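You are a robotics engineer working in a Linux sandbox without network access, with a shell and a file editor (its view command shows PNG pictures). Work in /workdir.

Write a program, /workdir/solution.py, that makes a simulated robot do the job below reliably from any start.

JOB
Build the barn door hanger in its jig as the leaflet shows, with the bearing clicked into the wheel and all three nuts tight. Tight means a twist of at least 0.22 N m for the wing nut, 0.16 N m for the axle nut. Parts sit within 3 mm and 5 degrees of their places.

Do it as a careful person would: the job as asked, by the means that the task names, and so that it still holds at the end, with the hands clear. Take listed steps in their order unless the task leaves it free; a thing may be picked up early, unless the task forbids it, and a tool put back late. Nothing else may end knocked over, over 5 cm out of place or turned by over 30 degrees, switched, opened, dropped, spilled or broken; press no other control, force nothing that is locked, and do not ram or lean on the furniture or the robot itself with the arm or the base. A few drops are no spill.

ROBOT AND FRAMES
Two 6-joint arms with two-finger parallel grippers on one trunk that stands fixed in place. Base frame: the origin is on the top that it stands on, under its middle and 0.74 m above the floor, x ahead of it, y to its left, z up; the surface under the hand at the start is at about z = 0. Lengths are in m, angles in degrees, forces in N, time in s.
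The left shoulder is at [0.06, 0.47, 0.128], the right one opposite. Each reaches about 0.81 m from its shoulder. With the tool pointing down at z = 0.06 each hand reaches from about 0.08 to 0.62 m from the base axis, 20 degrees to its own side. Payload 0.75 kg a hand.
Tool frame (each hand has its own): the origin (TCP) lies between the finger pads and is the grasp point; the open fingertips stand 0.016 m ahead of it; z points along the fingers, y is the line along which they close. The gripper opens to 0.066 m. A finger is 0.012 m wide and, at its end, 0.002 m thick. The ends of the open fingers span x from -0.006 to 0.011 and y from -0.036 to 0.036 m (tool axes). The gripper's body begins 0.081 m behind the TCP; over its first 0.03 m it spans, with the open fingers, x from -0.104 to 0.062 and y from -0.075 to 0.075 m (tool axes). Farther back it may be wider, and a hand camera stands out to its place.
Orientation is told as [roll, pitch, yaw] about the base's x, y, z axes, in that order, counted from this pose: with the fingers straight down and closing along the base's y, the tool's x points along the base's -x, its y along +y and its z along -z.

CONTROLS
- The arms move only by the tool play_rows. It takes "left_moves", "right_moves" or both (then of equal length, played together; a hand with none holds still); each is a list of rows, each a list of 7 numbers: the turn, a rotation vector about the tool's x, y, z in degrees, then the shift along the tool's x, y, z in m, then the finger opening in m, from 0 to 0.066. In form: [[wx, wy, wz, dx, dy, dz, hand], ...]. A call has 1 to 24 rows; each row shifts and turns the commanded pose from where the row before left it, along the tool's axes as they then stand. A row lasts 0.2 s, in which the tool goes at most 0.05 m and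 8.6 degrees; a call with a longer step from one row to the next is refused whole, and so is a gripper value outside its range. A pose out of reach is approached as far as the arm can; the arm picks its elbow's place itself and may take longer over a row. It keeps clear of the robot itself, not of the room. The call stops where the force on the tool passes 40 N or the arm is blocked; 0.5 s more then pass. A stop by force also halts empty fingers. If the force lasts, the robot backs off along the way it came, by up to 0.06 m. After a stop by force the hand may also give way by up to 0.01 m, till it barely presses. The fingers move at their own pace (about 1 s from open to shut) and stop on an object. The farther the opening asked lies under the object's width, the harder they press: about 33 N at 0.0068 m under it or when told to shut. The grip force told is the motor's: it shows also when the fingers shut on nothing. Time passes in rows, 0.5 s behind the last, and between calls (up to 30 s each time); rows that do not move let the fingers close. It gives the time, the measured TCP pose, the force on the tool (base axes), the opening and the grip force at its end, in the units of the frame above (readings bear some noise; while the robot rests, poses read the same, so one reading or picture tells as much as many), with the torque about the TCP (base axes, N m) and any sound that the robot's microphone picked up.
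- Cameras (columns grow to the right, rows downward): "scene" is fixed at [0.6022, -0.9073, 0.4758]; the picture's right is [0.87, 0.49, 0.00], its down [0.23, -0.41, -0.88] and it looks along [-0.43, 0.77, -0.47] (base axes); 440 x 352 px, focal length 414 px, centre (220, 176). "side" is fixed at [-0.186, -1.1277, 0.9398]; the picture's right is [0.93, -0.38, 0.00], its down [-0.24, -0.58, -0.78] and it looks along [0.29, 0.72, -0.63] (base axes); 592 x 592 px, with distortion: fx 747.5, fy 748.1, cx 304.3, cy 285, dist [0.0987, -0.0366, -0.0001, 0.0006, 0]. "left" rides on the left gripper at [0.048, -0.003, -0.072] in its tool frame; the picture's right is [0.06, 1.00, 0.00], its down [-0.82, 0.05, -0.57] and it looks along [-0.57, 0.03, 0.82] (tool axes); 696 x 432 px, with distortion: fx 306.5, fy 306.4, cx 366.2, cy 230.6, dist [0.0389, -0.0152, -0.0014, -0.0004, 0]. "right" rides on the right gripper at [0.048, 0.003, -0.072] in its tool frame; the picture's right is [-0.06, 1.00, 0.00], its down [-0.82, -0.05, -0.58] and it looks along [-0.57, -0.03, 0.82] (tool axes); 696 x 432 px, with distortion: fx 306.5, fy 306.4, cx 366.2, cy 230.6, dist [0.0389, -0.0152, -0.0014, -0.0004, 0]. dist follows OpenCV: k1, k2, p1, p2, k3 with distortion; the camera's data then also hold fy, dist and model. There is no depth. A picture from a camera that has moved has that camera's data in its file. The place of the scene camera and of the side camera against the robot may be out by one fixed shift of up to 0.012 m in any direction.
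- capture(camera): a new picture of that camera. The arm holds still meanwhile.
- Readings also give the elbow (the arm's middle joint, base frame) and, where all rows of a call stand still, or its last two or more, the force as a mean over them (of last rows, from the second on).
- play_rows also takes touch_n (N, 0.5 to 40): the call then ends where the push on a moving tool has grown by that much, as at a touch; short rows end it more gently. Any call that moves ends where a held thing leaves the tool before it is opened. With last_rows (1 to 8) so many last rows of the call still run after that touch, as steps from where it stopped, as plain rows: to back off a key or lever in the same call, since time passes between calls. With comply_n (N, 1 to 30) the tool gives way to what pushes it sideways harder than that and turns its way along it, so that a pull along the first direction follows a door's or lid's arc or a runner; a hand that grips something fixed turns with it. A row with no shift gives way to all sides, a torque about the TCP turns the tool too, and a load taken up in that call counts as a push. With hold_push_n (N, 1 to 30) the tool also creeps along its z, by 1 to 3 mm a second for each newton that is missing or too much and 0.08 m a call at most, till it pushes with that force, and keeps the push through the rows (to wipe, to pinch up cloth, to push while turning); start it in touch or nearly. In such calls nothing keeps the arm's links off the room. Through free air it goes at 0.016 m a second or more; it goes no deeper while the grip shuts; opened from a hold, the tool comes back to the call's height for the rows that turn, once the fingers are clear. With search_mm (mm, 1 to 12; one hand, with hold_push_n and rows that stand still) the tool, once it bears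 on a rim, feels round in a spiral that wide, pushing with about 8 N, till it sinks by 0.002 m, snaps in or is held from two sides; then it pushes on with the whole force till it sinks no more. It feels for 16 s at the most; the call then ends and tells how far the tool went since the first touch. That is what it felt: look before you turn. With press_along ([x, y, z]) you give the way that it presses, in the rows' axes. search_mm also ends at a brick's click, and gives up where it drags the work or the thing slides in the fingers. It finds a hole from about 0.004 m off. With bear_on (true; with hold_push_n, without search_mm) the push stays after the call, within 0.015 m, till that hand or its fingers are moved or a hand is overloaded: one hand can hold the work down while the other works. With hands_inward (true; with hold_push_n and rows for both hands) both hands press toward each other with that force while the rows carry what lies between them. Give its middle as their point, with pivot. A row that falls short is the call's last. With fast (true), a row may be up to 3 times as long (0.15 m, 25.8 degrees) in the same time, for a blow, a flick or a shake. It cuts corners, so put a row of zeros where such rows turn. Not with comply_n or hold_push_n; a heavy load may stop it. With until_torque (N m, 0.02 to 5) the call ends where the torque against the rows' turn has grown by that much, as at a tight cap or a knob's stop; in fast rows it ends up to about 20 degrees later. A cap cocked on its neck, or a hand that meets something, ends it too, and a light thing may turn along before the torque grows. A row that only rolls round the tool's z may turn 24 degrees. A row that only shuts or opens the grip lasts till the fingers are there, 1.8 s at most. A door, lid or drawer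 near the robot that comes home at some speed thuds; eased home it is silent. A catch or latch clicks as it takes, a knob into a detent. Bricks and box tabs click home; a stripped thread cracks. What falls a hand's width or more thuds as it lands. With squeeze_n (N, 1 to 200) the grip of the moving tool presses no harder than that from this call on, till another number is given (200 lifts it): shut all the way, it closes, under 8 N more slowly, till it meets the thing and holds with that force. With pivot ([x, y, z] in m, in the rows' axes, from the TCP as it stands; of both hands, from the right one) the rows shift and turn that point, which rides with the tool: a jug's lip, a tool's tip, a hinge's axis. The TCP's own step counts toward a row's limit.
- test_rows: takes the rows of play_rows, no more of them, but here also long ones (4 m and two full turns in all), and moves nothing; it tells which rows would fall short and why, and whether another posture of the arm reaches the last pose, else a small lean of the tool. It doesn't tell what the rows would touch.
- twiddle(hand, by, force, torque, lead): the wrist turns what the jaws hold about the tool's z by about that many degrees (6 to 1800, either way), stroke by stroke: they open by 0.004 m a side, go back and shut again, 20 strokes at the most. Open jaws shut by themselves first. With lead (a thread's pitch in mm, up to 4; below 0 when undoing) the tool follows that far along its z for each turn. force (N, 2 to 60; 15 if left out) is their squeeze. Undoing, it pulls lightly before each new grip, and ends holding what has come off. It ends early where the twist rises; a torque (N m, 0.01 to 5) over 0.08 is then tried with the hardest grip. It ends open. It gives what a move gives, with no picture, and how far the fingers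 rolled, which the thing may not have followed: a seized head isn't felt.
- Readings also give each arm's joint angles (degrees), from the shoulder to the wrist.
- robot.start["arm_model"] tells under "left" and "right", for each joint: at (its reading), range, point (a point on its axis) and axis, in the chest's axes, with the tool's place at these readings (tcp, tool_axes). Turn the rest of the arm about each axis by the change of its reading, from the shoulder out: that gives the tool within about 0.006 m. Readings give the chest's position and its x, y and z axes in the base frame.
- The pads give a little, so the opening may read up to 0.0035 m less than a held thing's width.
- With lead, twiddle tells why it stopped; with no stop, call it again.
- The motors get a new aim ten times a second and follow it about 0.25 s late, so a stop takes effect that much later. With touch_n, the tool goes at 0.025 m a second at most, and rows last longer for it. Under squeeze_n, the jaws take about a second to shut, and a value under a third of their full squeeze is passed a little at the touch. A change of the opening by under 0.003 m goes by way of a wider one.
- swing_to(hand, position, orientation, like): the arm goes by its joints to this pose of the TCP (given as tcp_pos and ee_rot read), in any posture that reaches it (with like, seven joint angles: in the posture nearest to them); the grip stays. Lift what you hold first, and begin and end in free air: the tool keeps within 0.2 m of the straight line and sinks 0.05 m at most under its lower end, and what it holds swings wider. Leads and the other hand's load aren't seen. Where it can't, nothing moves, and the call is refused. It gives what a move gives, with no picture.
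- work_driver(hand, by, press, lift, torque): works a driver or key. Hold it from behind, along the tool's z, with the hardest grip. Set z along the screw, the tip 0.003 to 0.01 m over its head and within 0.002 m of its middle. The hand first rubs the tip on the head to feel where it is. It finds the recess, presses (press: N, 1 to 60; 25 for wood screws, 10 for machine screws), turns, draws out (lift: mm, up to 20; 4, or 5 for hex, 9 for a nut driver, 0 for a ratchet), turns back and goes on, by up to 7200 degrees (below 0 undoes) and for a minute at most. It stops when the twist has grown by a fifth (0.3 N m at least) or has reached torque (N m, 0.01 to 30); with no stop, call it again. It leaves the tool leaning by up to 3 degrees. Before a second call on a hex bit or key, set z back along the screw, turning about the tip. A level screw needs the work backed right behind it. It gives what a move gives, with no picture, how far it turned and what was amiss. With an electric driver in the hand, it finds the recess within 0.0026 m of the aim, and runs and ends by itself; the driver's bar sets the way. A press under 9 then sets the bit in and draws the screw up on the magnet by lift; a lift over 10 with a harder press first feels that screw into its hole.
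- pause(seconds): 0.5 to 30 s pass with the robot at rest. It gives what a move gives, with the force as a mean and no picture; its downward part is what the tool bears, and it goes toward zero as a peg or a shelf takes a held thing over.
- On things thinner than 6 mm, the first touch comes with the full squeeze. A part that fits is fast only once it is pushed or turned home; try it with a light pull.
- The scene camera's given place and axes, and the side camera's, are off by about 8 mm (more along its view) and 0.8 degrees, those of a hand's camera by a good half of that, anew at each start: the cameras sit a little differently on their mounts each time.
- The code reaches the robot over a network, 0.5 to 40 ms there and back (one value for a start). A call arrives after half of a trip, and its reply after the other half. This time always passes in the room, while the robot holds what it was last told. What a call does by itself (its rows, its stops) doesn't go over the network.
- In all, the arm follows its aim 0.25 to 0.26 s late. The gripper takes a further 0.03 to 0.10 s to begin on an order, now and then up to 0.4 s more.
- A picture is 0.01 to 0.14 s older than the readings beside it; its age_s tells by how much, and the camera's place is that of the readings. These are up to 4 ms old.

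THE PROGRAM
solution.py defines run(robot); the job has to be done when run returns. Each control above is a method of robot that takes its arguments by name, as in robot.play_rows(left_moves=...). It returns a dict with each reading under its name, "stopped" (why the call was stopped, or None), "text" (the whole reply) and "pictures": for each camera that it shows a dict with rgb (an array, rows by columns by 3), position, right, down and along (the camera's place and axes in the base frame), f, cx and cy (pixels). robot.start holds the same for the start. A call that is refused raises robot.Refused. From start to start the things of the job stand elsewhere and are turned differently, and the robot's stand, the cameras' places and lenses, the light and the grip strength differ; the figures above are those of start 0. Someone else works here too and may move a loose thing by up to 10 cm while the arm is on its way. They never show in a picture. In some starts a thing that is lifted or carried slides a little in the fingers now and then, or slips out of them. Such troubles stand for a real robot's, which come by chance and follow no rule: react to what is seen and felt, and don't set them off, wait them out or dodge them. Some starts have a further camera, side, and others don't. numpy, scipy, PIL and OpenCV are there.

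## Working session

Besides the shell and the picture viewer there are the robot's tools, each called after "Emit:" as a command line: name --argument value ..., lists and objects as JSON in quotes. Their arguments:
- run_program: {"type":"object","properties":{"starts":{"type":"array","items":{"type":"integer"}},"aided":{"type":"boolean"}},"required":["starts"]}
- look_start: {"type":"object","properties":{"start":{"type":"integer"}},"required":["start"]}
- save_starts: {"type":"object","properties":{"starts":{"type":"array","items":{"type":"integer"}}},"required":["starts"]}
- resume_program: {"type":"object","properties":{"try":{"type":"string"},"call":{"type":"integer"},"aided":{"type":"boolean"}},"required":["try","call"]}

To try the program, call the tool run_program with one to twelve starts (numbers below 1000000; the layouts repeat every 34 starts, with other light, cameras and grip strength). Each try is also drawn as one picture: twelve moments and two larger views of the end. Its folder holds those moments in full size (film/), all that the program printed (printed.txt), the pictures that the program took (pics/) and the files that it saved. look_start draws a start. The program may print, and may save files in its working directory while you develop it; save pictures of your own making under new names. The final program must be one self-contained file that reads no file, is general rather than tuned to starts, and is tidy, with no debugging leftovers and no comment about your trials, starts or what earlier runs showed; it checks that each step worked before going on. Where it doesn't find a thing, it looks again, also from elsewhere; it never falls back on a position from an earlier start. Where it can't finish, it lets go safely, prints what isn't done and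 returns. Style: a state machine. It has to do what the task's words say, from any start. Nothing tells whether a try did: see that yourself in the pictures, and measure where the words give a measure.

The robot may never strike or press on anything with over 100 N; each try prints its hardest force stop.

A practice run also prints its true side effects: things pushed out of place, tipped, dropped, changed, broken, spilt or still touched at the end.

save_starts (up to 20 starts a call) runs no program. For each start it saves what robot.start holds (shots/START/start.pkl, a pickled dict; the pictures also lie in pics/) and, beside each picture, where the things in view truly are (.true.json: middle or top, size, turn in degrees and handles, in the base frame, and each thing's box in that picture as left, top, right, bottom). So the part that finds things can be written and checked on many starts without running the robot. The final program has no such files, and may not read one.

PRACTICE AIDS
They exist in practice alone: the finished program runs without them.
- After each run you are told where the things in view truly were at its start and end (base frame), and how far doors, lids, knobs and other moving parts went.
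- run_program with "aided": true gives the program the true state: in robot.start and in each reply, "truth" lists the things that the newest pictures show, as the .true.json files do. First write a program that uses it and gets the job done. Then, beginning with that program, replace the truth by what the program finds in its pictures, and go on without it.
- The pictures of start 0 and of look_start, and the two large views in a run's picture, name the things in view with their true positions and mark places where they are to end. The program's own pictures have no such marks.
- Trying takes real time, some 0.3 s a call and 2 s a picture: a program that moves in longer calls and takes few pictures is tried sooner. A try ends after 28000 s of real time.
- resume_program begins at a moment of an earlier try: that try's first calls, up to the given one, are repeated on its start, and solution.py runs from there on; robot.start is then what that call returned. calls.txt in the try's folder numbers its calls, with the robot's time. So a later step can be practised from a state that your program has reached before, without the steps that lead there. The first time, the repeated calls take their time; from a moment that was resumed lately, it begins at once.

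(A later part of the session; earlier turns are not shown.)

View /workdir/dev/m.png

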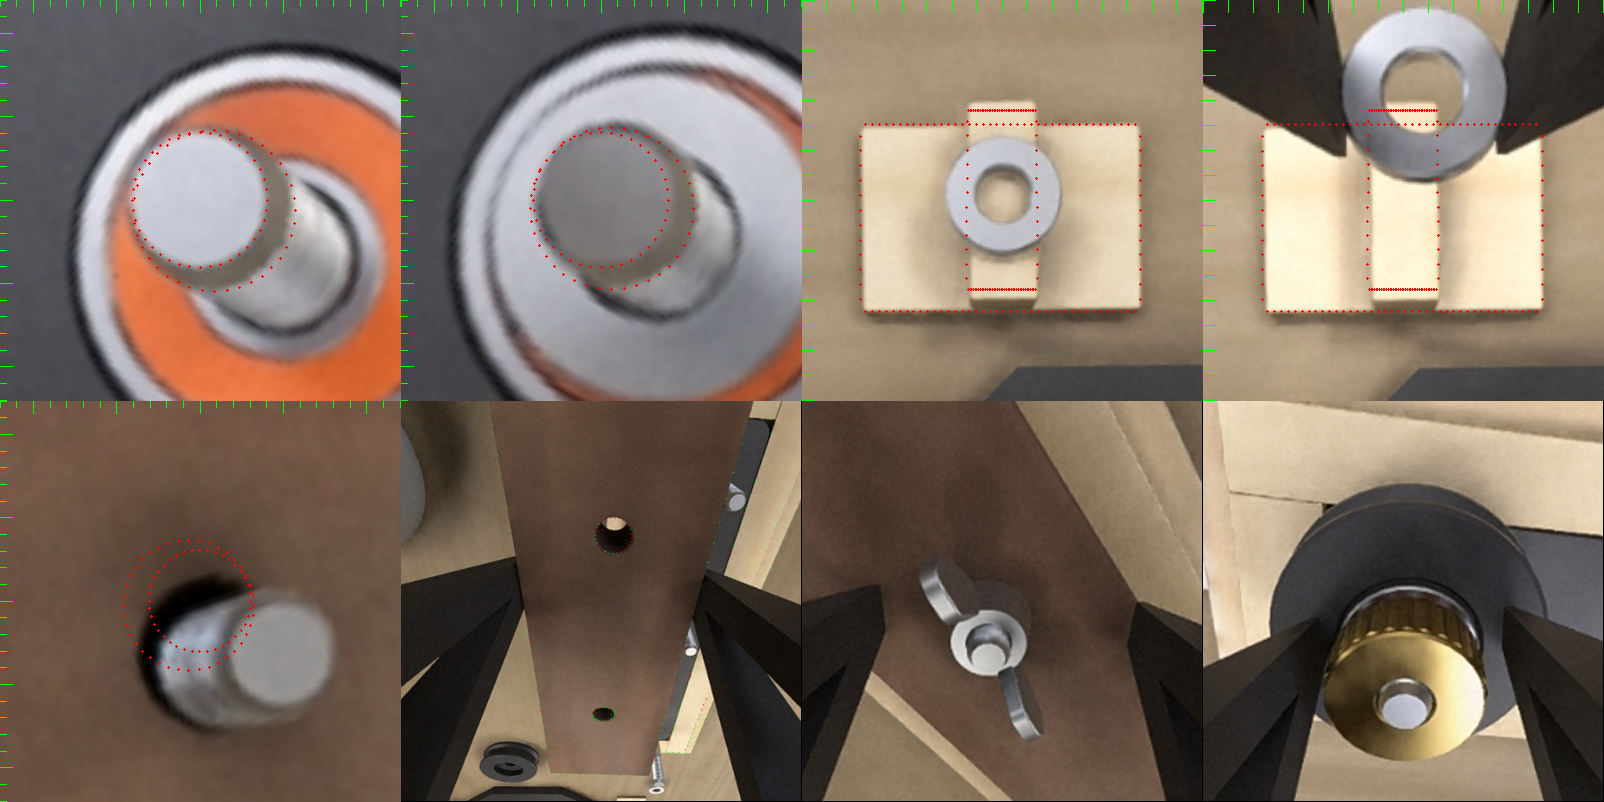

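```bash
cd /workdir && ls -la . src dev runs && wc -l src/* dev/*.py && cat src/00_head* src/10_geometry* src/20_vision*
```

```text
.:
total 72
drwxr-xr-x  8 agent agent  4096 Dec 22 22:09 .
drwxr-xr-x 22 root  root   4096 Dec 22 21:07 ..
drwxr-xr-x  2 agent agent  4096 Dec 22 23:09 dev
drwxr-xr-x  2 agent agent  4096 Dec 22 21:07 pics
drwxr-xr-x 28 agent agent  4096 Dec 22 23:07 runs
drwxr-xr-x 62 agent agent  4096 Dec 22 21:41 shots
-rw-r--r--  1 agent agent 38622 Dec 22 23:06 solution.py
drwxr-xr-x  2 agent agent  4096 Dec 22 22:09 src
drwxr-xr-x  3 agent agent  4096 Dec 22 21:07 start0

dev:
total 4332
drwxr-xr-x 2 agent agent    4096 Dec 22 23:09 .
drwxr-xr-x 8 agent agent    4096 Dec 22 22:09 ..
-rw-r--r-- 1 agent agent    1478 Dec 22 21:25 base0.py
-rw-r--r-- 1 agent agent    2910 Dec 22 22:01 base1.py
-rw-r--r-- 1 agent agent     418 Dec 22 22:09 build.py
-rw-r--r-- 1 agent agent    1371 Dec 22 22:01 ctl1.py
-rw-r--r-- 1 agent agent    1586 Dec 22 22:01 ctl2.py
-rw-r--r-- 1 agent agent     985 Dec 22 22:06 ctl3.py
-rw-r--r-- 1 agent agent     437 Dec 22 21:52 data.py
-rw-r--r-- 1 agent agent    2437 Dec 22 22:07 dims.py
-rw-r--r-- 1 agent agent     830 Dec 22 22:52 e1.py
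-rw-r--r-- 1 agent agent     611 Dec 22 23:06 e2.py
-rw-r--r-- 1 agent agent   11044 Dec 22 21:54 fing.pkl
-rw-r--r-- 1 agent agent     578 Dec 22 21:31 fing0.py
-rw-r--r-- 1 agent agent    3291 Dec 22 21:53 fing1.py
-rw-r--r-- 1 agent agent    3885 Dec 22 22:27 h.py
-rw-r--r-- 1 agent agent 2297335 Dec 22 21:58 jig.pkl
-rw-r--r-- 1 agent agent    4797 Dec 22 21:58 jig1.py
-rw-r--r-- 1 agent agent     617 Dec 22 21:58 kin1.py
-rw-r--r-- 1 agent agent    2221 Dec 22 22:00 kin2.py
-rw-r--r-- 1 agent agent     781 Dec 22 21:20 lay.py
-rw-r--r-- 1 agent agent     554 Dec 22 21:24 lay2.py
-rw-r--r-- 1 agent agent 1401622 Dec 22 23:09 m.png
-rw-r--r-- 1 agent agent  561768 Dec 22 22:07 m1.png
-rw-r--r-- 1 agent agent     551 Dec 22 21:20 mont.py
-rw-r--r-- 1 agent agent    2435 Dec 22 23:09 off.py
-rw-r--r-- 1 agent agent   28512 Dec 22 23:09 sol.py
-rw-r--r-- 1 agent agent     957 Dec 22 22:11 t_cal.py
-rw-r--r-- 1 agent agent     791 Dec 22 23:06 t_pole.py
-rw-r--r-- 1 agent agent     592 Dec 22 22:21 t_st.py
-rw-r--r-- 1 agent agent    1984 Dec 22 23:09 t_z.py
-rw-r--r-- 1 agent agent     793 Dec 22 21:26 tile.py
-rw-r--r-- 1 agent agent    2244 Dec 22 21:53 vis0.py
-rw-r--r-- 1 agent agent    5608 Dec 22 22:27 x.py

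runs:
total 112
drwxr-xr-x 28 agent agent 4096 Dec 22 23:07 .
drwxr-xr-x  8 agent agent 4096 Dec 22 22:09 ..
drwxr-xr-x  3 agent agent 4096 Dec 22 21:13 002_start1
drwxr-xr-x  4 agent agent 4096 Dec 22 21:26 004_start0
drwxr-xr-x  4 agent agent 4096 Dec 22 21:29 005_start0
drwxr-xr-x  4 agent agent 4096 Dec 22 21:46 007_start1
drwxr-xr-x  4 agent agent 4096 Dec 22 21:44 007_start19
drwxr-xr-x  4 agent agent 4096 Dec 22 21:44 007_start29
drwxr-xr-x  4 agent agent 4096 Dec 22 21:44 007_start33
drwxr-xr-x  4 agent agent 4096 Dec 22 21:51 008_start19
drwxr-xr-x  4 agent agent 4096 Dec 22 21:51 008_start29
drwxr-xr-x  4 agent agent 4096 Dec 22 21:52 008_start33
drwxr-xr-x  4 agent agent 4096 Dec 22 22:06 009_start1
drwxr-xr-x  4 agent agent 4096 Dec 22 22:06 009_start4
drwxr-xr-x  4 agent agent 4096 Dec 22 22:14 010_start0
drwxr-xr-x  4 agent agent 4096 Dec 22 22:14 010_start34
drwxr-xr-x  6 agent agent 4096 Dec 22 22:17 011_start0
drwxr-xr-x  6 agent agent 4096 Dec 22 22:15 011_start34
drwxr-xr-x  4 agent agent 4096 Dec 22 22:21 012_start0
drwxr-xr-x  6 agent agent 4096 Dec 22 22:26 013_start0
drwxr-xr-x  6 agent agent 4096 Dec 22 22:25 013_start34
drwxr-xr-x  6 agent agent 4096 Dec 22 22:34 014_start0
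drwxr-xr-x  6 agent agent 4096 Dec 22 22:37 015_start34
drwxr-xr-x  5 agent agent 4096 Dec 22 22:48 016_start0
drwxr-xr-x  6 agent agent 4096 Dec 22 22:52 017_start34
drwxr-xr-x  6 agent agent 4096 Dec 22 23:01 018_start0
drwxr-xr-x  6 agent agent 4096 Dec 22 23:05 019_start34
drwxr-xr-x  4 agent agent 4096 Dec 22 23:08 020_start0

src:
total 44
drwxr-xr-x 2 agent agent 4096 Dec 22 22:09 .
drwxr-xr-x 8 agent agent 4096 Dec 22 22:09 ..
-rw-r--r-- 1 agent agent  417 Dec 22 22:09 00_head.py
-rw-r--r-- 1 agent agent 3006 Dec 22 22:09 10_geometry.py
-rw-r--r-- 1 agent agent 8043 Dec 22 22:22 20_vision.py
-rw-r--r-- 1 agent agent 7918 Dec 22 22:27 30_things.py
-rw-r--r-- 1 agent agent 9120 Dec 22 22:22 50_arm.py
    14 src/00_head.py
    99 src/10_geometry.py
   168 src/20_vision.py
   150 src/30_things.py
   196 src/50_arm.py
    28 dev/base0.py
    56 dev/base1.py
     6 dev/build.py
    21 dev/ctl1.py
    24 dev/ctl2.py
    16 dev/ctl3.py
     9 dev/data.py
    35 dev/dims.py
    14 dev/e1.py
     8 dev/e2.py
    13 dev/fing0.py
    53 dev/fing1.py
    63 dev/h.py
    73 dev/jig1.py
    11 dev/kin1.py
    35 dev/kin2.py
    16 dev/lay.py
    10 dev/lay2.py
    13 dev/mont.py
    40 dev/off.py
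   635 dev/sol.py
    18 dev/t_cal.py
    13 dev/t_pole.py
     8 dev/t_st.py
    28 dev/t_z.py
    17 dev/tile.py
    38 dev/vis0.py
    85 dev/x.py
  2013 total
"""Builds the barn door hanger in its jig with two arms and their hand cameras.

Order of the leaflet: stile, two wing nuts, spacer, wheel, bearing, washer, axle nut.
Poses are 4 x 4 matrices, lengths are in metres and angles in radians.
"""
from dataclasses import dataclass

import cv2
import numpy as np
from numpy.linalg import inv, norm
from scipy.spatial.transform import Rotation

MM = 0.001
DEG = np.pi / 180
# ---------------------------------------------------------------- geometry

def rot_y(angle):
    c, s = np.cos(angle), np.sin(angle)
    return np.array([[c, 0, s], [0, 1, 0], [-s, 0, c]])


def rot_z(angle):
    c, s = np.cos(angle), np.sin(angle)
    return np.array([[c, -s, 0], [s, c, 0], [0, 0, 1]])


def make_pose(position, rotation=None):
    pose = np.eye(4)
    pose[:3, 3] = position
    if rotation is not None:
        pose[:3, :3] = rotation
    return pose


def shift(x=0.0, y=0.0, z=0.0):
    return make_pose([x, y, z])


def spin(angle):
    return make_pose(0, rot_z(angle))


def from_step(step):
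    """Pose for six numbers: a shift and a rotation vector."""
    return make_pose(step[:3], cv2.Rodrigues(np.array(step[3:], float))[0])


def to_step(pose):
    return np.r_[pose[:3, 3], Rotation.from_matrix(pose[:3, :3]).as_rotvec()]


def carry(pose, points):
    return np.asarray(points) @ pose[:3, :3].T + pose[:3, 3]


def yaw_of(pose):
    return np.arctan2(pose[1, 0], pose[0, 0])


def lean_of(pose):
    """Angle between the pose's z axis and the vertical, up or down."""
    return np.arccos(min(1.0, abs(pose[2, 2])))


def wrap(angle, period=2 * np.pi):
    return (angle + period / 2) % period - period / 2


def apart(a, b):
    """Level distance between two poses."""
    return norm(a[:2, 3] - b[:2, 3])


def lattice(*axes):
    return np.stack(np.meshgrid(*axes, indexing="ij"), -1).reshape(-1, len(axes))


def span(half, step):
    count = int(round(half / step))
    return np.arange(-count, count + 1) * step


# -------------------------------------------------------------- kinematics

FINGERS_DOWN = make_pose(0, np.diag([-1.0, 1.0, -1.0]))
UPPER_ARM = np.array([0.05955, 0.0, 0.3])
FOREARM = 0.3
HAND = 0.1997
FINGERTIP = 0.016
JOINT_LOW = np.array([-170, -100, 27, -80, 15, -168]) * DEG
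JOINT_HIGH = np.array([170, 67, 172, 80, 121, 168]) * DEG


def forward(shoulder, joints):
    turn = rot_z(joints[0]) @ rot_y(joints[1])
    point = shoulder + turn @ UPPER_ARM
    turn = turn @ rot_y(joints[2])
    point = point + turn[:, 2] * FOREARM
    turn = turn @ rot_z(joints[3]) @ rot_y(joints[4]) @ rot_z(joints[5])
    return make_pose(point + turn[:, 2] * HAND, turn)


def inverse(shoulder, pose):
    """Elbow-up joint angles for a tool pose; beyond its reach the arm comes out straight."""
    wrist = pose[:3, 3] - pose[:3, 2] * HAND - shoulder
    upper, crook = norm(UPPER_ARM), np.arctan2(UPPER_ARM[0], UPPER_ARM[2])
    bend = np.arccos(np.clip((wrist @ wrist - upper**2 - FOREARM**2) / (2 * upper * FOREARM), -1, 1))
    waist = np.arctan2(wrist[1], wrist[0])
    lift = (np.arctan2(norm(wrist[:2]), wrist[2])
            - np.arctan2(FOREARM * np.sin(bend), upper + FOREARM * np.cos(bend)))
    rest = (rot_z(waist) @ rot_y(lift + bend)).T @ pose[:3, :3]
    return np.array([waist, lift - crook, bend + crook, np.arctan2(rest[1, 2], rest[0, 2]),
                     np.arccos(np.clip(rest[2, 2], -1, 1)), np.arctan2(rest[2, 1], -rest[2, 0])])
# ------------------------------------------------------ pictures and edges

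def camera_pose(picture):
    along = np.array(picture["along"]) / norm(picture["along"])
    down = np.cross(along, picture["right"])
    down /= norm(down)
    return make_pose(picture["position"], np.c_[np.cross(down, along), down, along])


class View:
    """A picture, the pose of its camera, and a mask of the pixels that nothing hides."""

    def __init__(self, picture, pose):
        self.rgb = np.asarray(picture["rgb"], np.uint8)
        self.pose = pose
        self.focal = np.array([picture["f"], picture.get("fy", picture["f"])])
        self.centre = np.array([picture["cx"], picture["cy"]]) - 0.5
        self.distortion = np.array(picture.get("dist", np.zeros(5)), float)
        self.free = np.zeros(self.rgb.shape[:2], np.uint8)
        self.free[3:-3, 3:-3] = 1

    def smooth(self, sigma=0.6):
        return cv2.GaussianBlur(self.rgb.astype(np.float32), (0, 0), sigma)

    def project(self, points):
        """Pixels of points; those behind the camera land far outside the picture."""
        local = carry(inv(self.pose), points)
        depth = np.maximum(local[..., 2], 1e-4)
        x, y = local[..., 0] / depth, local[..., 1] / depth
        k1, k2, p1, p2 = self.distortion[:4]
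        square = np.minimum(x * x + y * y, 2.5)
        gain = 1 + k1 * square + k2 * square**2
        near = square < 2.5
        bent = [x * gain + near * (2 * p1 * x * y + p2 * (square + 2 * x * x)),
                y * gain + near * (2 * p2 * x * y + p1 * (square + 2 * y * y))]
        return np.clip(np.stack(bent, -1) * self.focal + self.centre, -9000, 9000)

    def shows(self, pixels):
        return lookup(self.free, pixels, cv2.INTER_NEAREST) > 0

    def hide(self, pixels, margin=5):
        """Takes a polygon, and a margin round it, out of the free pixels."""
        polygon = [np.int32(np.round(pixels))]
        cv2.fillPoly(self.free, polygon, 0)
        cv2.polylines(self.free, polygon, True, 0, 2 * margin + 1)

    def hide_solid(self, points):
        ahead = carry(inv(self.pose), points)[:, 2] > 0.01
        if ahead.sum() > 2:
            self.hide(cv2.convexHull(np.float32(self.project(points[ahead])))[:, 0])

    def plan(self, pose, half_x, half_y, step):
        """The picture laid onto a pose's x-y plane (rows along y), and which cells of it are in view."""
        x, y = np.meshgrid(span(half_x, step), span(half_y, step))
        pixels = self.project(carry(pose, np.stack([x, y, 0 * x], -1)))
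        blur = max(0.4, 0.4 * step / self.pixel_size(pose[:3, 3]))
        return lookup(self.smooth(blur), pixels), self.shows(pixels)

    def pixel_size(self, point):
        return norm(point - self.pose[:3, 3]) / self.focal[0]


def lookup(image, pixels, mode=cv2.INTER_LINEAR):
    shape = pixels.shape[:-1]
    grid = np.float32(pixels).reshape(-1, shape[-1], 2)
    values = cv2.remap(image, grid, None, mode, borderMode=cv2.BORDER_REPLICATE)
    return values.reshape(shape + image.shape[2:])


# An outline is an array with a row for each edge point: its place, the edge's direction (clockwise
# from above), its polarity (1: brighter outside, -1: darker outside, 0: either) and its weight.

def line(start, end, count, polarity=0, weight=1.0):
    start, end = np.array(start, float), np.array(end, float)
    places = start + (np.arange(count)[:, None] + 0.8) / (count + 0.6) * (end - start)
    return np.c_[places, np.tile(np.r_[(end - start) / norm(end - start), polarity, weight], (count, 1))]


def circle(radius, z, x=0.0, count=28, polarity=0, weight=1.0):
    angle = np.arange(count) * 2 * np.pi / count
    c, s, one = np.cos(angle), np.sin(angle), np.ones(count)
    return np.c_[x + radius * c, radius * s, z * one, s, -c, 0 * one, polarity * one, weight * one]


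def rectangle(half_x, half_y, z, polarity=0, weight=1.0):
    corners = [[half_x, half_y, z], [half_x, -half_y, z], [-half_x, -half_y, z], [-half_x, half_y, z]]
    return np.vstack([line(corners[i], corners[(i + 1) % 4], count, polarity, weight)
                      for i, count in enumerate((12, 40, 12, 40))])


def trace(view, outline, pose):
    """Pixels of an outline at a pose, and their outward normals in the picture."""
    pixels = view.project(carry(pose, outline[:, :3]))
    along = view.project(carry(pose, outline[:, :3] + 1e-5 * outline[:, 3:6])) - pixels
    along /= norm(along, axis=1, keepdims=True) + 1e-12
    return pixels, np.c_[along[:, 1], -along[:, 0]]


def contrast(change, polarity):
    """Strength of a change of colour across an edge; nil where it goes the wrong way."""
    return np.where(polarity == 0, np.sqrt((change**2).mean(-1)), np.maximum(change.mean(-1) * polarity, 0))


def nearest_edges(image, pixels, normals, polarity, reach):
    """Offset along each normal, and strength, of the clearest edge within reach."""
    offsets = span(reach + 1, 0.5)
    probes = pixels[:, None] + offsets[:, None] * normals[:, None]
    beside = (normals[:, ::-1] * [1, -1])[:, None]
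    profile = sum(lookup(image, probes + k * beside) for k in (-1, 0, 1)) / 3
    slope = contrast((profile[:, 4:] - profile[:, :-4]) / 2, polarity[:, None])
    offsets = offsets[2:-2]
    peak = np.clip((slope * np.exp(-0.5 * (offsets / reach)**2)).argmax(1), 1, len(offsets) - 2)
    before, top, after = (slope[np.arange(len(peak)), peak + k] for k in (-1, 0, 1))
    fine = np.clip(0.5 * (before - after) / np.minimum(before - 2 * top + after, -1e-6), -1, 1)
    return offsets[peak] + 0.5 * fine, np.where((top >= before) & (top >= after), top, 0)


def match(view, outline, pose, shifts, blur=0.8):
    """How well the outline lies on edges of the picture, for each shift in its own axes."""
    image = view.smooth(blur)
    _, normals = trace(view, outline, pose)
    scores = []
    for some in np.array_split(shifts, 1 + len(shifts) // 2000):
        pixels = view.project(carry(pose, outline[:, :3] + some[:, None]))
        change = lookup(image, pixels + 1.2 * blur * normals) - lookup(image, pixels - 1.2 * blur * normals)
        scores.append((np.sqrt(contrast(change, outline[:, 6])) * view.shows(pixels)) @ outline[:, 7])
    return np.concatenate(scores) / outline[:, 7].sum()


@dataclass
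class Fit:
    outline: np.ndarray
    pose: np.ndarray
    information: np.ndarray     # of a step in the pose's own axes
    shown: np.ndarray           # which points of the outline are in view
    found: np.ndarray           # which of them lie on an edge

    @property
    def support(self):
        return self.found.sum() / max(self.shown.sum(), 12)


def fit(view, outline, pose, doubt, reaches=(5, 3, 2)):
    """Draws an outline onto the picture's edges; doubt is how far off the pose may be, by axis."""
    image = view.smooth()
    places, prior, step = outline[:, :3], 1 / np.square(doubt), np.zeros(6)
    for reach in reaches:
        pixels, normals = trace(view, outline, pose @ from_step(step))
        offsets, strength = nearest_edges(image, pixels, normals, outline[:, 6], reach)
        aims = pixels + offsets[:, None] * normals
        shown = view.shows(pixels)
        trust = outline[:, 7] * shown * (strength > 1.3) * np.minimum(strength / 15, 1)

        def miss(trial):
            return ((view.project(carry(pose @ from_step(trial), places)) - aims) * normals).sum(1)

        for _ in range(4):
            error = miss(step)
            slope = np.array([miss(step + d) - error for d in np.eye(6) * 1e-6]).T / 1e-6
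            weight = trust / (1 + (4 * error / reach)**2) / 0.5**2
            information = slope.T @ (slope * weight[:, None])
            step = step - np.linalg.solve(information + np.diag(prior), slope.T @ (weight * error) + prior * step)
    return Fit(outline, pose @ from_step(step), information, shown, (trust > 0) & (abs(miss(step)) < 0.8))


def doubt(level, height, lean, turn):
    """Doubt about a pose, given in millimetres and degrees."""
    return np.array([level * MM, level * MM, height * MM, lean * DEG, lean * DEG, turn * DEG])
```

```bash
cd /workdir && cat src/30_things* src/50_arm*
```

```text
# ------------------------------------------------------------------ things

# The jig's frame lies on the bench under the strap's middle, with x toward the axle.
BOLTS = (-104.3 * MM, -24.3 * MM)
AXLE = 107.3 * MM
BOLT_TOP = 51 * MM
AXLE_TOP = 65 * MM
STRAP_TOP = 17 * MM
POCKET = (129.5 * MM, 20.65 * MM)
BOARD = (160.2 * MM, 49.85 * MM)
JIG_EDGES = np.vstack([rectangle(*POCKET, 16.7 * MM, 1),
                       rectangle(150.5 * MM, 39.87 * MM, 16.7 * MM, -1, 0.3),
                       rectangle(*BOARD, 12 * MM, -1, 0.7)])
STILE_HOLES = (-20 * MM, 60 * MM)
STILE_HALF = (115 * MM, 26.9 * MM)


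@dataclass(frozen=True, eq=False)
class Kind:
    """A sort of part. Its frame lies in the middle of its underside."""
    name: str
    radius: float
    height: float
    width: float            # between the fingers
    tip: float              # height of the fingertips when they hold it
    ahead: float            # where its middle lies along the tool's x when it is held
    outline: np.ndarray

    def solid(self):
        """Points whose hull encloses the part."""
        if self is STILE:
            return lattice(span(STILE_HALF[0], 11.5 * MM), [-STILE_HALF[1], STILE_HALF[1]], [0, self.height])
        rims = [circle(self.width / 2, z, count=16)[:, :3] for z in (0, self.outline[0, 2])]
        return np.vstack(rims + [lattice([-self.radius, self.radius], [-2 * MM, 2 * MM], [0, self.height])])


def rings(z, *radii):
    return np.vstack([circle(r * MM, z * MM, count=int(20 + 1.5 * r)) for r in radii])


def wing_edges():
    return np.vstack([line([end * 12.5 * MM, side * 1.65 * MM, 19.3 * MM],
                           [end * 18 * MM, side * 1.65 * MM, 19.3 * MM], 6)
                      for end in (-1, 1) for side in (-1, 1)])


STILE = Kind("door stile", 118 * MM, 19 * MM, 54 * MM, 4 * MM, 3 * MM,
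             np.vstack([rectangle(*STILE_HALF, 19 * MM, weight=0.5)]
                       + [circle(4.85 * MM, 19 * MM, x, polarity=1) for x in STILE_HOLES]))
WING_NUT = Kind("wing nut", 19.5 * MM, 20 * MM, 15.5 * MM, 3 * MM, 1 * MM,
                np.vstack([rings(10, 4.1, 7), wing_edges()]))
SPACER = Kind("spacer", 9 * MM, 10 * MM, 18 * MM, 3 * MM, 3 * MM, rings(10, 5.2, 9.1))
WHEEL = Kind("roller wheel", 30 * MM, 16 * MM, 60 * MM, 2 * MM, 3 * MM, rings(16, 16.15, 29.8))
BEARING = Kind("ball bearing", 15 * MM, 9 * MM, 30 * MM, 4 * MM, 3 * MM, rings(9, 5.5, 7.4, 12.95, 15))
WASHER = Kind("washer", 11 * MM, 3 * MM, 22 * MM, -1.5 * MM, 3 * MM, rings(3, 5.5, 11))
AXLE_NUT = Kind("axle nut", 14.7 * MM, 14 * MM, 29.5 * MM, 3 * MM, 1 * MM, rings(14, 5.4, 14.5))
KINDS = (STILE, WING_NUT, SPACER, WHEEL, BEARING, WASHER, AXLE_NUT)


def jig_outline(eye, foot):
    """The jig with its three studs as seen from a point of its frame; foot: where each stud begins to show."""
    parts = [JIG_EDGES]
    for x, top, radius, low in zip((*BOLTS, AXLE), (BOLT_TOP, BOLT_TOP, AXLE_TOP), (4 * MM, 4 * MM, 5 * MM), foot):
        if low < top - 5 * MM:
            parts.append(circle(radius - 0.95 * MM, top, x, count=20))
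            toward = eye[:2] - [x, 0]
            for side in (-1, 1):
                angle = np.arctan2(toward[1], toward[0]) + side * np.arccos(min(radius / norm(toward), 1))
                flank = [x + radius * np.cos(angle), radius * np.sin(angle)]
                parts.append(line([*flank, top - 2 * MM], [*flank, max(low, top - 16 * MM)], 6, weight=0.5))
    return np.vstack(parts)


def align_jig(view, jig, bench, search=50 * MM, turn=6 * DEG):
    """Rough pose of the empty jig in a picture: a dark strap in a pale frame."""
    step, half = 2 * MM, BOARD
    x, y = np.meshgrid(span(half[0], step), span(half[1], step))
    pocket = np.float32((abs(x) < POCKET[0]) & (abs(y) < POCKET[1]))
    best = (-np.inf, jig)
    for angle in span(turn, 1 * DEG):
        turned = jig @ spin(angle)
        colour, shown = view.plan(turned @ shift(z=STRAP_TOP), half[0] + search, half[1] + search, step)
        shade = np.clip(np.log((colour.mean(-1) + 1) / bench), -0.6, 0.3)
        score = (cv2.matchTemplate(np.float32((-shade - 0.2) * shown), pocket, cv2.TM_CCORR)
                 + cv2.matchTemplate(np.float32((shade - 0.1) * shown), 1 - pocket, cv2.TM_CCORR))
        row, column = np.array(np.unravel_index(score.argmax(), score.shape)) - np.array(score.shape) // 2
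        best = max(best, (score.max(), turned @ shift(column * step, row * step)), key=lambda pair: pair[0])
    return best[1]


def fit_jig(view, jig, foot=(STRAP_TOP,) * 3):
    """Exact pose of the jig in a picture, from one that is right to a few millimetres."""
    pocket = fit(view, JIG_EDGES[:104], jig, doubt(6, 8, 2.5, 1.5), (14, 11, 8, 6))
    outline = jig_outline(carry(inv(pocket.pose), view.pose[:3, 3]), foot)
    sides = fit(view, outline, pocket.pose, doubt(6, 8, 3, 2), (7, 5, 3))
    shifts = lattice(span(15 * MM, 0.5 * MM), [0], [0])
    along = shifts[match(view, outline[abs(outline[:, 3]) < 0.9], sides.pose, shifts, 1.5).argmax()]
    return fit(view, outline, sides.pose @ make_pose(along), doubt(6, 8, 3, 2), (5, 3, 2, 2))


def finger_corners(opening, side):
    """Corners of a finger's silhouette in the tool's frame: inner edge, tip, outer edge."""
    corners = np.array([[-21.35, 5.5, -39.3], [-1.35, -0.05, 15.7], [8.58, -0.05, 15.7],
                        [8.58, 1.77, 15.7], [14.58, 15.0, -14.3]]) * MM
    return (corners + [0, opening / 2, 0]) * [1, side, 1]


def fit_mount(picture, mount, opening):
    """Where a hand's camera truly sits in the tool's frame, from how it sees the fingers."""
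    edges = []
    for side in (1, -1):
        corners = finger_corners(opening, side)
        for a, b, count in ((1, 0, 22), (2, 1, 6), (4, 3, 18)):
            edges.append(line(*corners[[b, a][::side]], count, polarity=1))
    outline, view = np.vstack(edges), View(picture, mount)
    shifts = lattice(span(12 * MM, 1.2 * MM), span(12 * MM, 1.2 * MM), span(20 * MM, 2 * MM)) @ mount[:3, :3].T
    start = make_pose(shifts[match(view, outline, np.eye(4), shifts, blur=3).argmax()])
    found = fit(view, outline, start, doubt(10, 10, 0.4, 0.4), (10, 6, 3, 2))
    return inv(found.pose) @ mount, found.support


def hide_fingers(view, tool, opening):
    for side in (1, -1):
        pixels = view.project(carry(tool, finger_corners(opening, side)))
        low = pixels[1] + 3 * (pixels[0] - pixels[1])
        view.hide(np.vstack([low, pixels[1:], pixels[4] + [side * 60, 8], pixels[4] + [side * 500, -10],
                             low + [side * 500, 0]]))


def refine(view, kind, pose, search=6 * MM):
    """Exact pose of a part that lies level near the given pose."""
    size = view.pixel_size(pose[:3, 3])
    step = max(size, search / 14)
    shifts = lattice(span(search, step), span(search, step), [0])
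    outline = kind.outline[kind.outline[:, 2] == kind.outline[0, 2]]
    turns = [pose @ spin(a) for a in (span(4 * DEG, 0.5 * DEG) if kind is STILE else [0])]
    scores = np.array([match(view, outline, turned, shifts, max(0.8, 0.7 * step / size)) for turned in turns])
    turn, best = np.unravel_index(scores.argmax(), scores.shape)
    pose = turns[turn] @ make_pose(shifts[best])
    if kind is WING_NUT:
        pose = max((pose @ spin(a) for a in span(90 * DEG, 3 * DEG)),
                   key=lambda turned: match(view, wing_edges(), turned, np.zeros((1, 3)))[0])
    return fit(view, kind.outline, pose, doubt(3, 1.5 if kind is STILE else 0.1, 0.3, 3 if kind in (STILE, WING_NUT) else 0.01), (4, 3, 2))


def refine_held(view, kind, pose):
    """Exact pose of a part between the fingers, where it may have slid or tipped."""
    shifts = lattice(span(4 * MM, 0.4 * MM), span(4 * MM, 0.4 * MM), [0])
    pose = pose @ make_pose(shifts[match(view, kind.outline, pose, shifts, 1.2).argmax()])
    return fit(view, kind.outline, pose, doubt(3, 0.3, 0.3, 5 if kind in (STILE, WING_NUT) else 0.01), (3, 2, 2))
# -------------------------------------------------------------------- arms

class Trouble(Exception):
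    """A step did not go as planned."""


OPEN = 0.066
FULL_SQUEEZE = 200


class Arm:
    """One arm with its camera. Poses are true ones: the readings with the joints' errors taken out."""

    ERROR_DOUBT = np.r_[np.array([1.5, 1, 1, 3, 2, 2, 0.4, 0.4]) * DEG, 1.5 * MM]

    def __init__(self, robot, side):
        self.robot, self.side = robot, side
        self.inward = 1 if side == "right" else -1
        self.shoulder = np.array(robot.start["arm_model"][side]["point"][1]) + robot.start["chest position"]
        self.errors = np.zeros(9)
        self.mount = None
        self.grip = OPEN
        self.slack = np.zeros(6)
        self.read(robot.start)

    def read(self, reply):
        self.reply = {key: value for key, value in reply.items() if key != "pictures"}
        turn = Rotation.from_euler("xyz", self.reading("ee_rot"), degrees=True).as_matrix()
        self.told = make_pose(self.reading("tcp_pos"), turn) @ FINGERS_DOWN
        self.joints = inverse(self.shoulder, self.told)

    def reading(self, name):
        return np.array(self.reply[f"{self.side}_{name}"], float)

    @property
    def opening(self):
        return float(self.reading("opening"))

    @property
    def push(self):
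        return self.reading("contact_force")[2]

    @property
    def pose(self):
        return self.true_pose(self.joints, self.errors)

    @staticmethod
    def joint_errors(joints, errors):
        """Fixed offsets of the six joints, and the sag of shoulder and elbow."""
        forearm = np.sin(joints[1] + joints[2])
        return errors[:6] + [0, errors[6] * (0.7 * np.sin(joints[1] + 0.2) + 0.5 * forearm), errors[7] * forearm, 0, 0, 0]

    def true_pose(self, joints, errors):
        return shift(z=errors[8]) @ forward(self.shoulder, joints + self.joint_errors(joints, errors))

    def joints_for(self, pose):
        joints = inverse(self.shoulder, shift(z=-self.errors[8]) @ pose)
        return joints - self.joint_errors(joints - self.errors[:6], self.errors)

    def reaches(self, pose):
        joints = self.joints_for(pose)
        return bool((joints > JOINT_LOW).all() and (joints < JOINT_HIGH).all())

    def round_shoulder(self, heading, radius, z, roll=0.0, pitch=0.0):
        """A pose with the fingers down, placed by heading and distance from the shoulder."""
        place = self.shoulder[:2] + radius * np.array([np.cos(heading), np.sin(heading)])
        return make_pose([*place, z], rot_z(heading - roll) @ rot_y(pitch)) @ FINGERS_DOWN

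    def friction_band(self):
        """How far each joint's aim must lead before the joint moves."""
        reach = norm(self.told[:2, 3] - self.shoulder[:2])
        return np.array([0.2, 0.05 + 1.25 * reach, 0.4, 0.15, 0.08, 0.15]) * DEG

    def rows(self, poses):
        rows = []
        for before, after in zip(poses, poses[1:]):
            step = to_step(inv(before) @ after)
            if norm(step[:3]) > 0.049 or norm(step[3:]) > 8.5 * DEG:
                rows += self.rows([before, before @ from_step(step / 2), after])
            else:
                rows.append([*(step[3:] / DEG), *step[:3], self.grip])
        return rows

    def play(self, rows, **options):
        """Plays rows; returns why they were stopped, if they were."""
        for first in range(0, len(rows), 24):
            moves = {f"{self.side}_moves": np.array(rows[first:first + 24], float).tolist()}
            self.read(self.robot.play_rows(**moves, **options))
            short = [f"{key}: {value}" for key, value in self.reply.items() if "out of reach" in key]
            if self.reply["stopped"] or short:
                self.slack = np.zeros(6)
                return self.reply["stopped"] or short[0]
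        return None

    def follow(self, way, pace=0.04, **options):
        """Moves through a list of joint angles, taking up the friction's slack at the outset."""
        start, band = self.joints, self.friction_band()
        first = way[0] - start
        lead = np.where(abs(first) > 0.04 * DEG, np.sign(first) * band - self.slack, 0)
        poses, before = [self.told], start
        for joints in way:
            step = to_step(inv(forward(self.shoulder, before)) @ forward(self.shoulder, joints))
            turn = max(norm(step[3:]), abs(joints - before).max() / 2)
            count = int(max(norm(step[:3]) / pace, turn / (7 * DEG))) + 1
            poses += [forward(self.shoulder, before + (joints - before) * k / count + lead)
                      for k in range(1, count + 1)]
            before = joints
        stopped = self.play(self.rows(poses), **options)
        if not stopped:
            last = self.joints - ([start] + list(way))[-2]
            rest = np.clip(self.slack + lead + way[-1] - self.joints, -band, band)
            self.slack = np.where(abs(last) > 0.15 * DEG, np.sign(last) * band, rest)
        return stopped

    def move(self, pose, pace=0.03, **options):
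        """Moves the tool in a straight line."""
        start = self.pose
        step = to_step(inv(start) @ pose)
        count = int(max(norm(step[:3]) / 0.03, norm(step[3:]) / (14 * DEG))) + 1
        way = [self.joints_for(start @ from_step(step * k / count)) for k in range(1, count + 1)]
        return self.follow(way, pace, **options)

    def nudge(self, change):
        """Shifts the tool a little without turning its aim, allowing for the slack of each joint."""
        start, band = self.joints, self.friction_band()
        slope = np.array([to_step(inv(self.told) @ forward(self.shoulder, start + d)) for d in np.eye(6) * 1e-6]).T / 1e-6
        per_shift = inv(slope)[:, :3]
        wanted = self.pose[:3, :3].T @ change
        aim = wanted.copy()
        for _ in range(40):
            lead = self.slack + per_shift @ aim
            aim += 0.5 * (wanted - slope[:3] @ (lead - np.clip(lead, -band, band)))
        aim = wanted + np.clip(aim - wanted, -14 * MM, 14 * MM)
        stopped = self.play([[0, 0, 0, *aim, self.grip]])
        if not stopped:
            self.slack = np.clip(self.slack + per_shift @ aim - (self.joints - start), -band, band)
        return stopped

    def sink(self, place, within=0.4 * MM):
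        """Comes down onto a place from above in ever smaller steps, correcting sideways as it goes."""
        for _ in range(14):
            miss = place - self.pose[:3, 3]
            if miss[2] > -0.6 * MM and norm(miss[:2]) < within:
                return True
            drop = max(miss[2], min(0.45 * miss[2], -1.5 * MM)) if miss[2] < 0 else max(miss[2] - 1 * MM, 0)
            self.nudge(np.r_[0.85 * miss[:2], drop])
        return False

    def set_grip(self, opening, squeeze=FULL_SQUEEZE):
        self.grip = float(np.clip(opening, 0, OPEN))
        return self.play([[0, 0, 0, 0, 0, 0, self.grip]] * 2, squeeze_n=squeeze)

    def look(self):
        """A picture of this hand's camera, taken at rest, with the fingers masked."""
        self.play([[0, 0, 0, 0, 0, 0, self.grip]])
        picture = self.robot.capture(camera=self.side)["pictures"][self.side]
        view = View(picture, self.pose @ self.mount)
        hide_fingers(view, self.pose, self.opening)
        return view


class Calibration:
    """Finds the jig's pose and both arms' joint errors from all sightings of the jig."""

    def __init__(self, arms, jig):
        self.arms, self.jig, self.sightings = arms, jig, []

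    def add(self, arm, found):
        """Notes a fit of the jig in a picture that the arm has just taken."""
        noise = np.diag(doubt(0.5, 0.5, 0.12, 0.12)**2)
        spread = inv(found.information + np.diag(doubt(100, 100, 30, 30)**-2)) + noise
        self.sightings.append((arm, arm.joints, inv(arm.pose) @ found.pose, np.linalg.cholesky(inv(spread)).T))

    def solve(self):
        def unpack(values):
            errors = {arm: values[3 + 9 * i:12 + 9 * i] for i, arm in enumerate(self.arms)}
            return shift(*values[:2]) @ spin(values[2]), errors

        def misses(values):
            jig, errors = unpack(values)
            return np.array([scale @ to_step(inv(arm.true_pose(joints, errors[arm]) @ seen) @ jig)
                             for arm, joints, seen, scale in self.sightings])

        values = np.concatenate([self.jig[:2, 3], [yaw_of(self.jig)]] + [arm.errors for arm in self.arms])
        prior = np.r_[0, 0, 0, np.tile(Arm.ERROR_DOUBT**-2, len(self.arms))]
        error = misses(values)
        slope = np.array([(misses(values + d) - error).ravel() for d in np.eye(len(values)) * 1e-6]).T / 1e-6
        for tolerance in (1e6, 100, 10, 4, 4):
            weight = np.repeat(1 / (1 + (error**2).mean(1) / tolerance), 6)
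            values = values - np.linalg.solve(slope.T @ (slope * weight[:, None]) + np.diag(prior),
                                              slope.T @ (weight * error.ravel()) + prior * values)
            error = misses(values)
        self.jig, errors = unpack(values)
        for arm in self.arms:
            arm.errors = errors[arm]
        return np.sqrt((error**2).mean(1))
```

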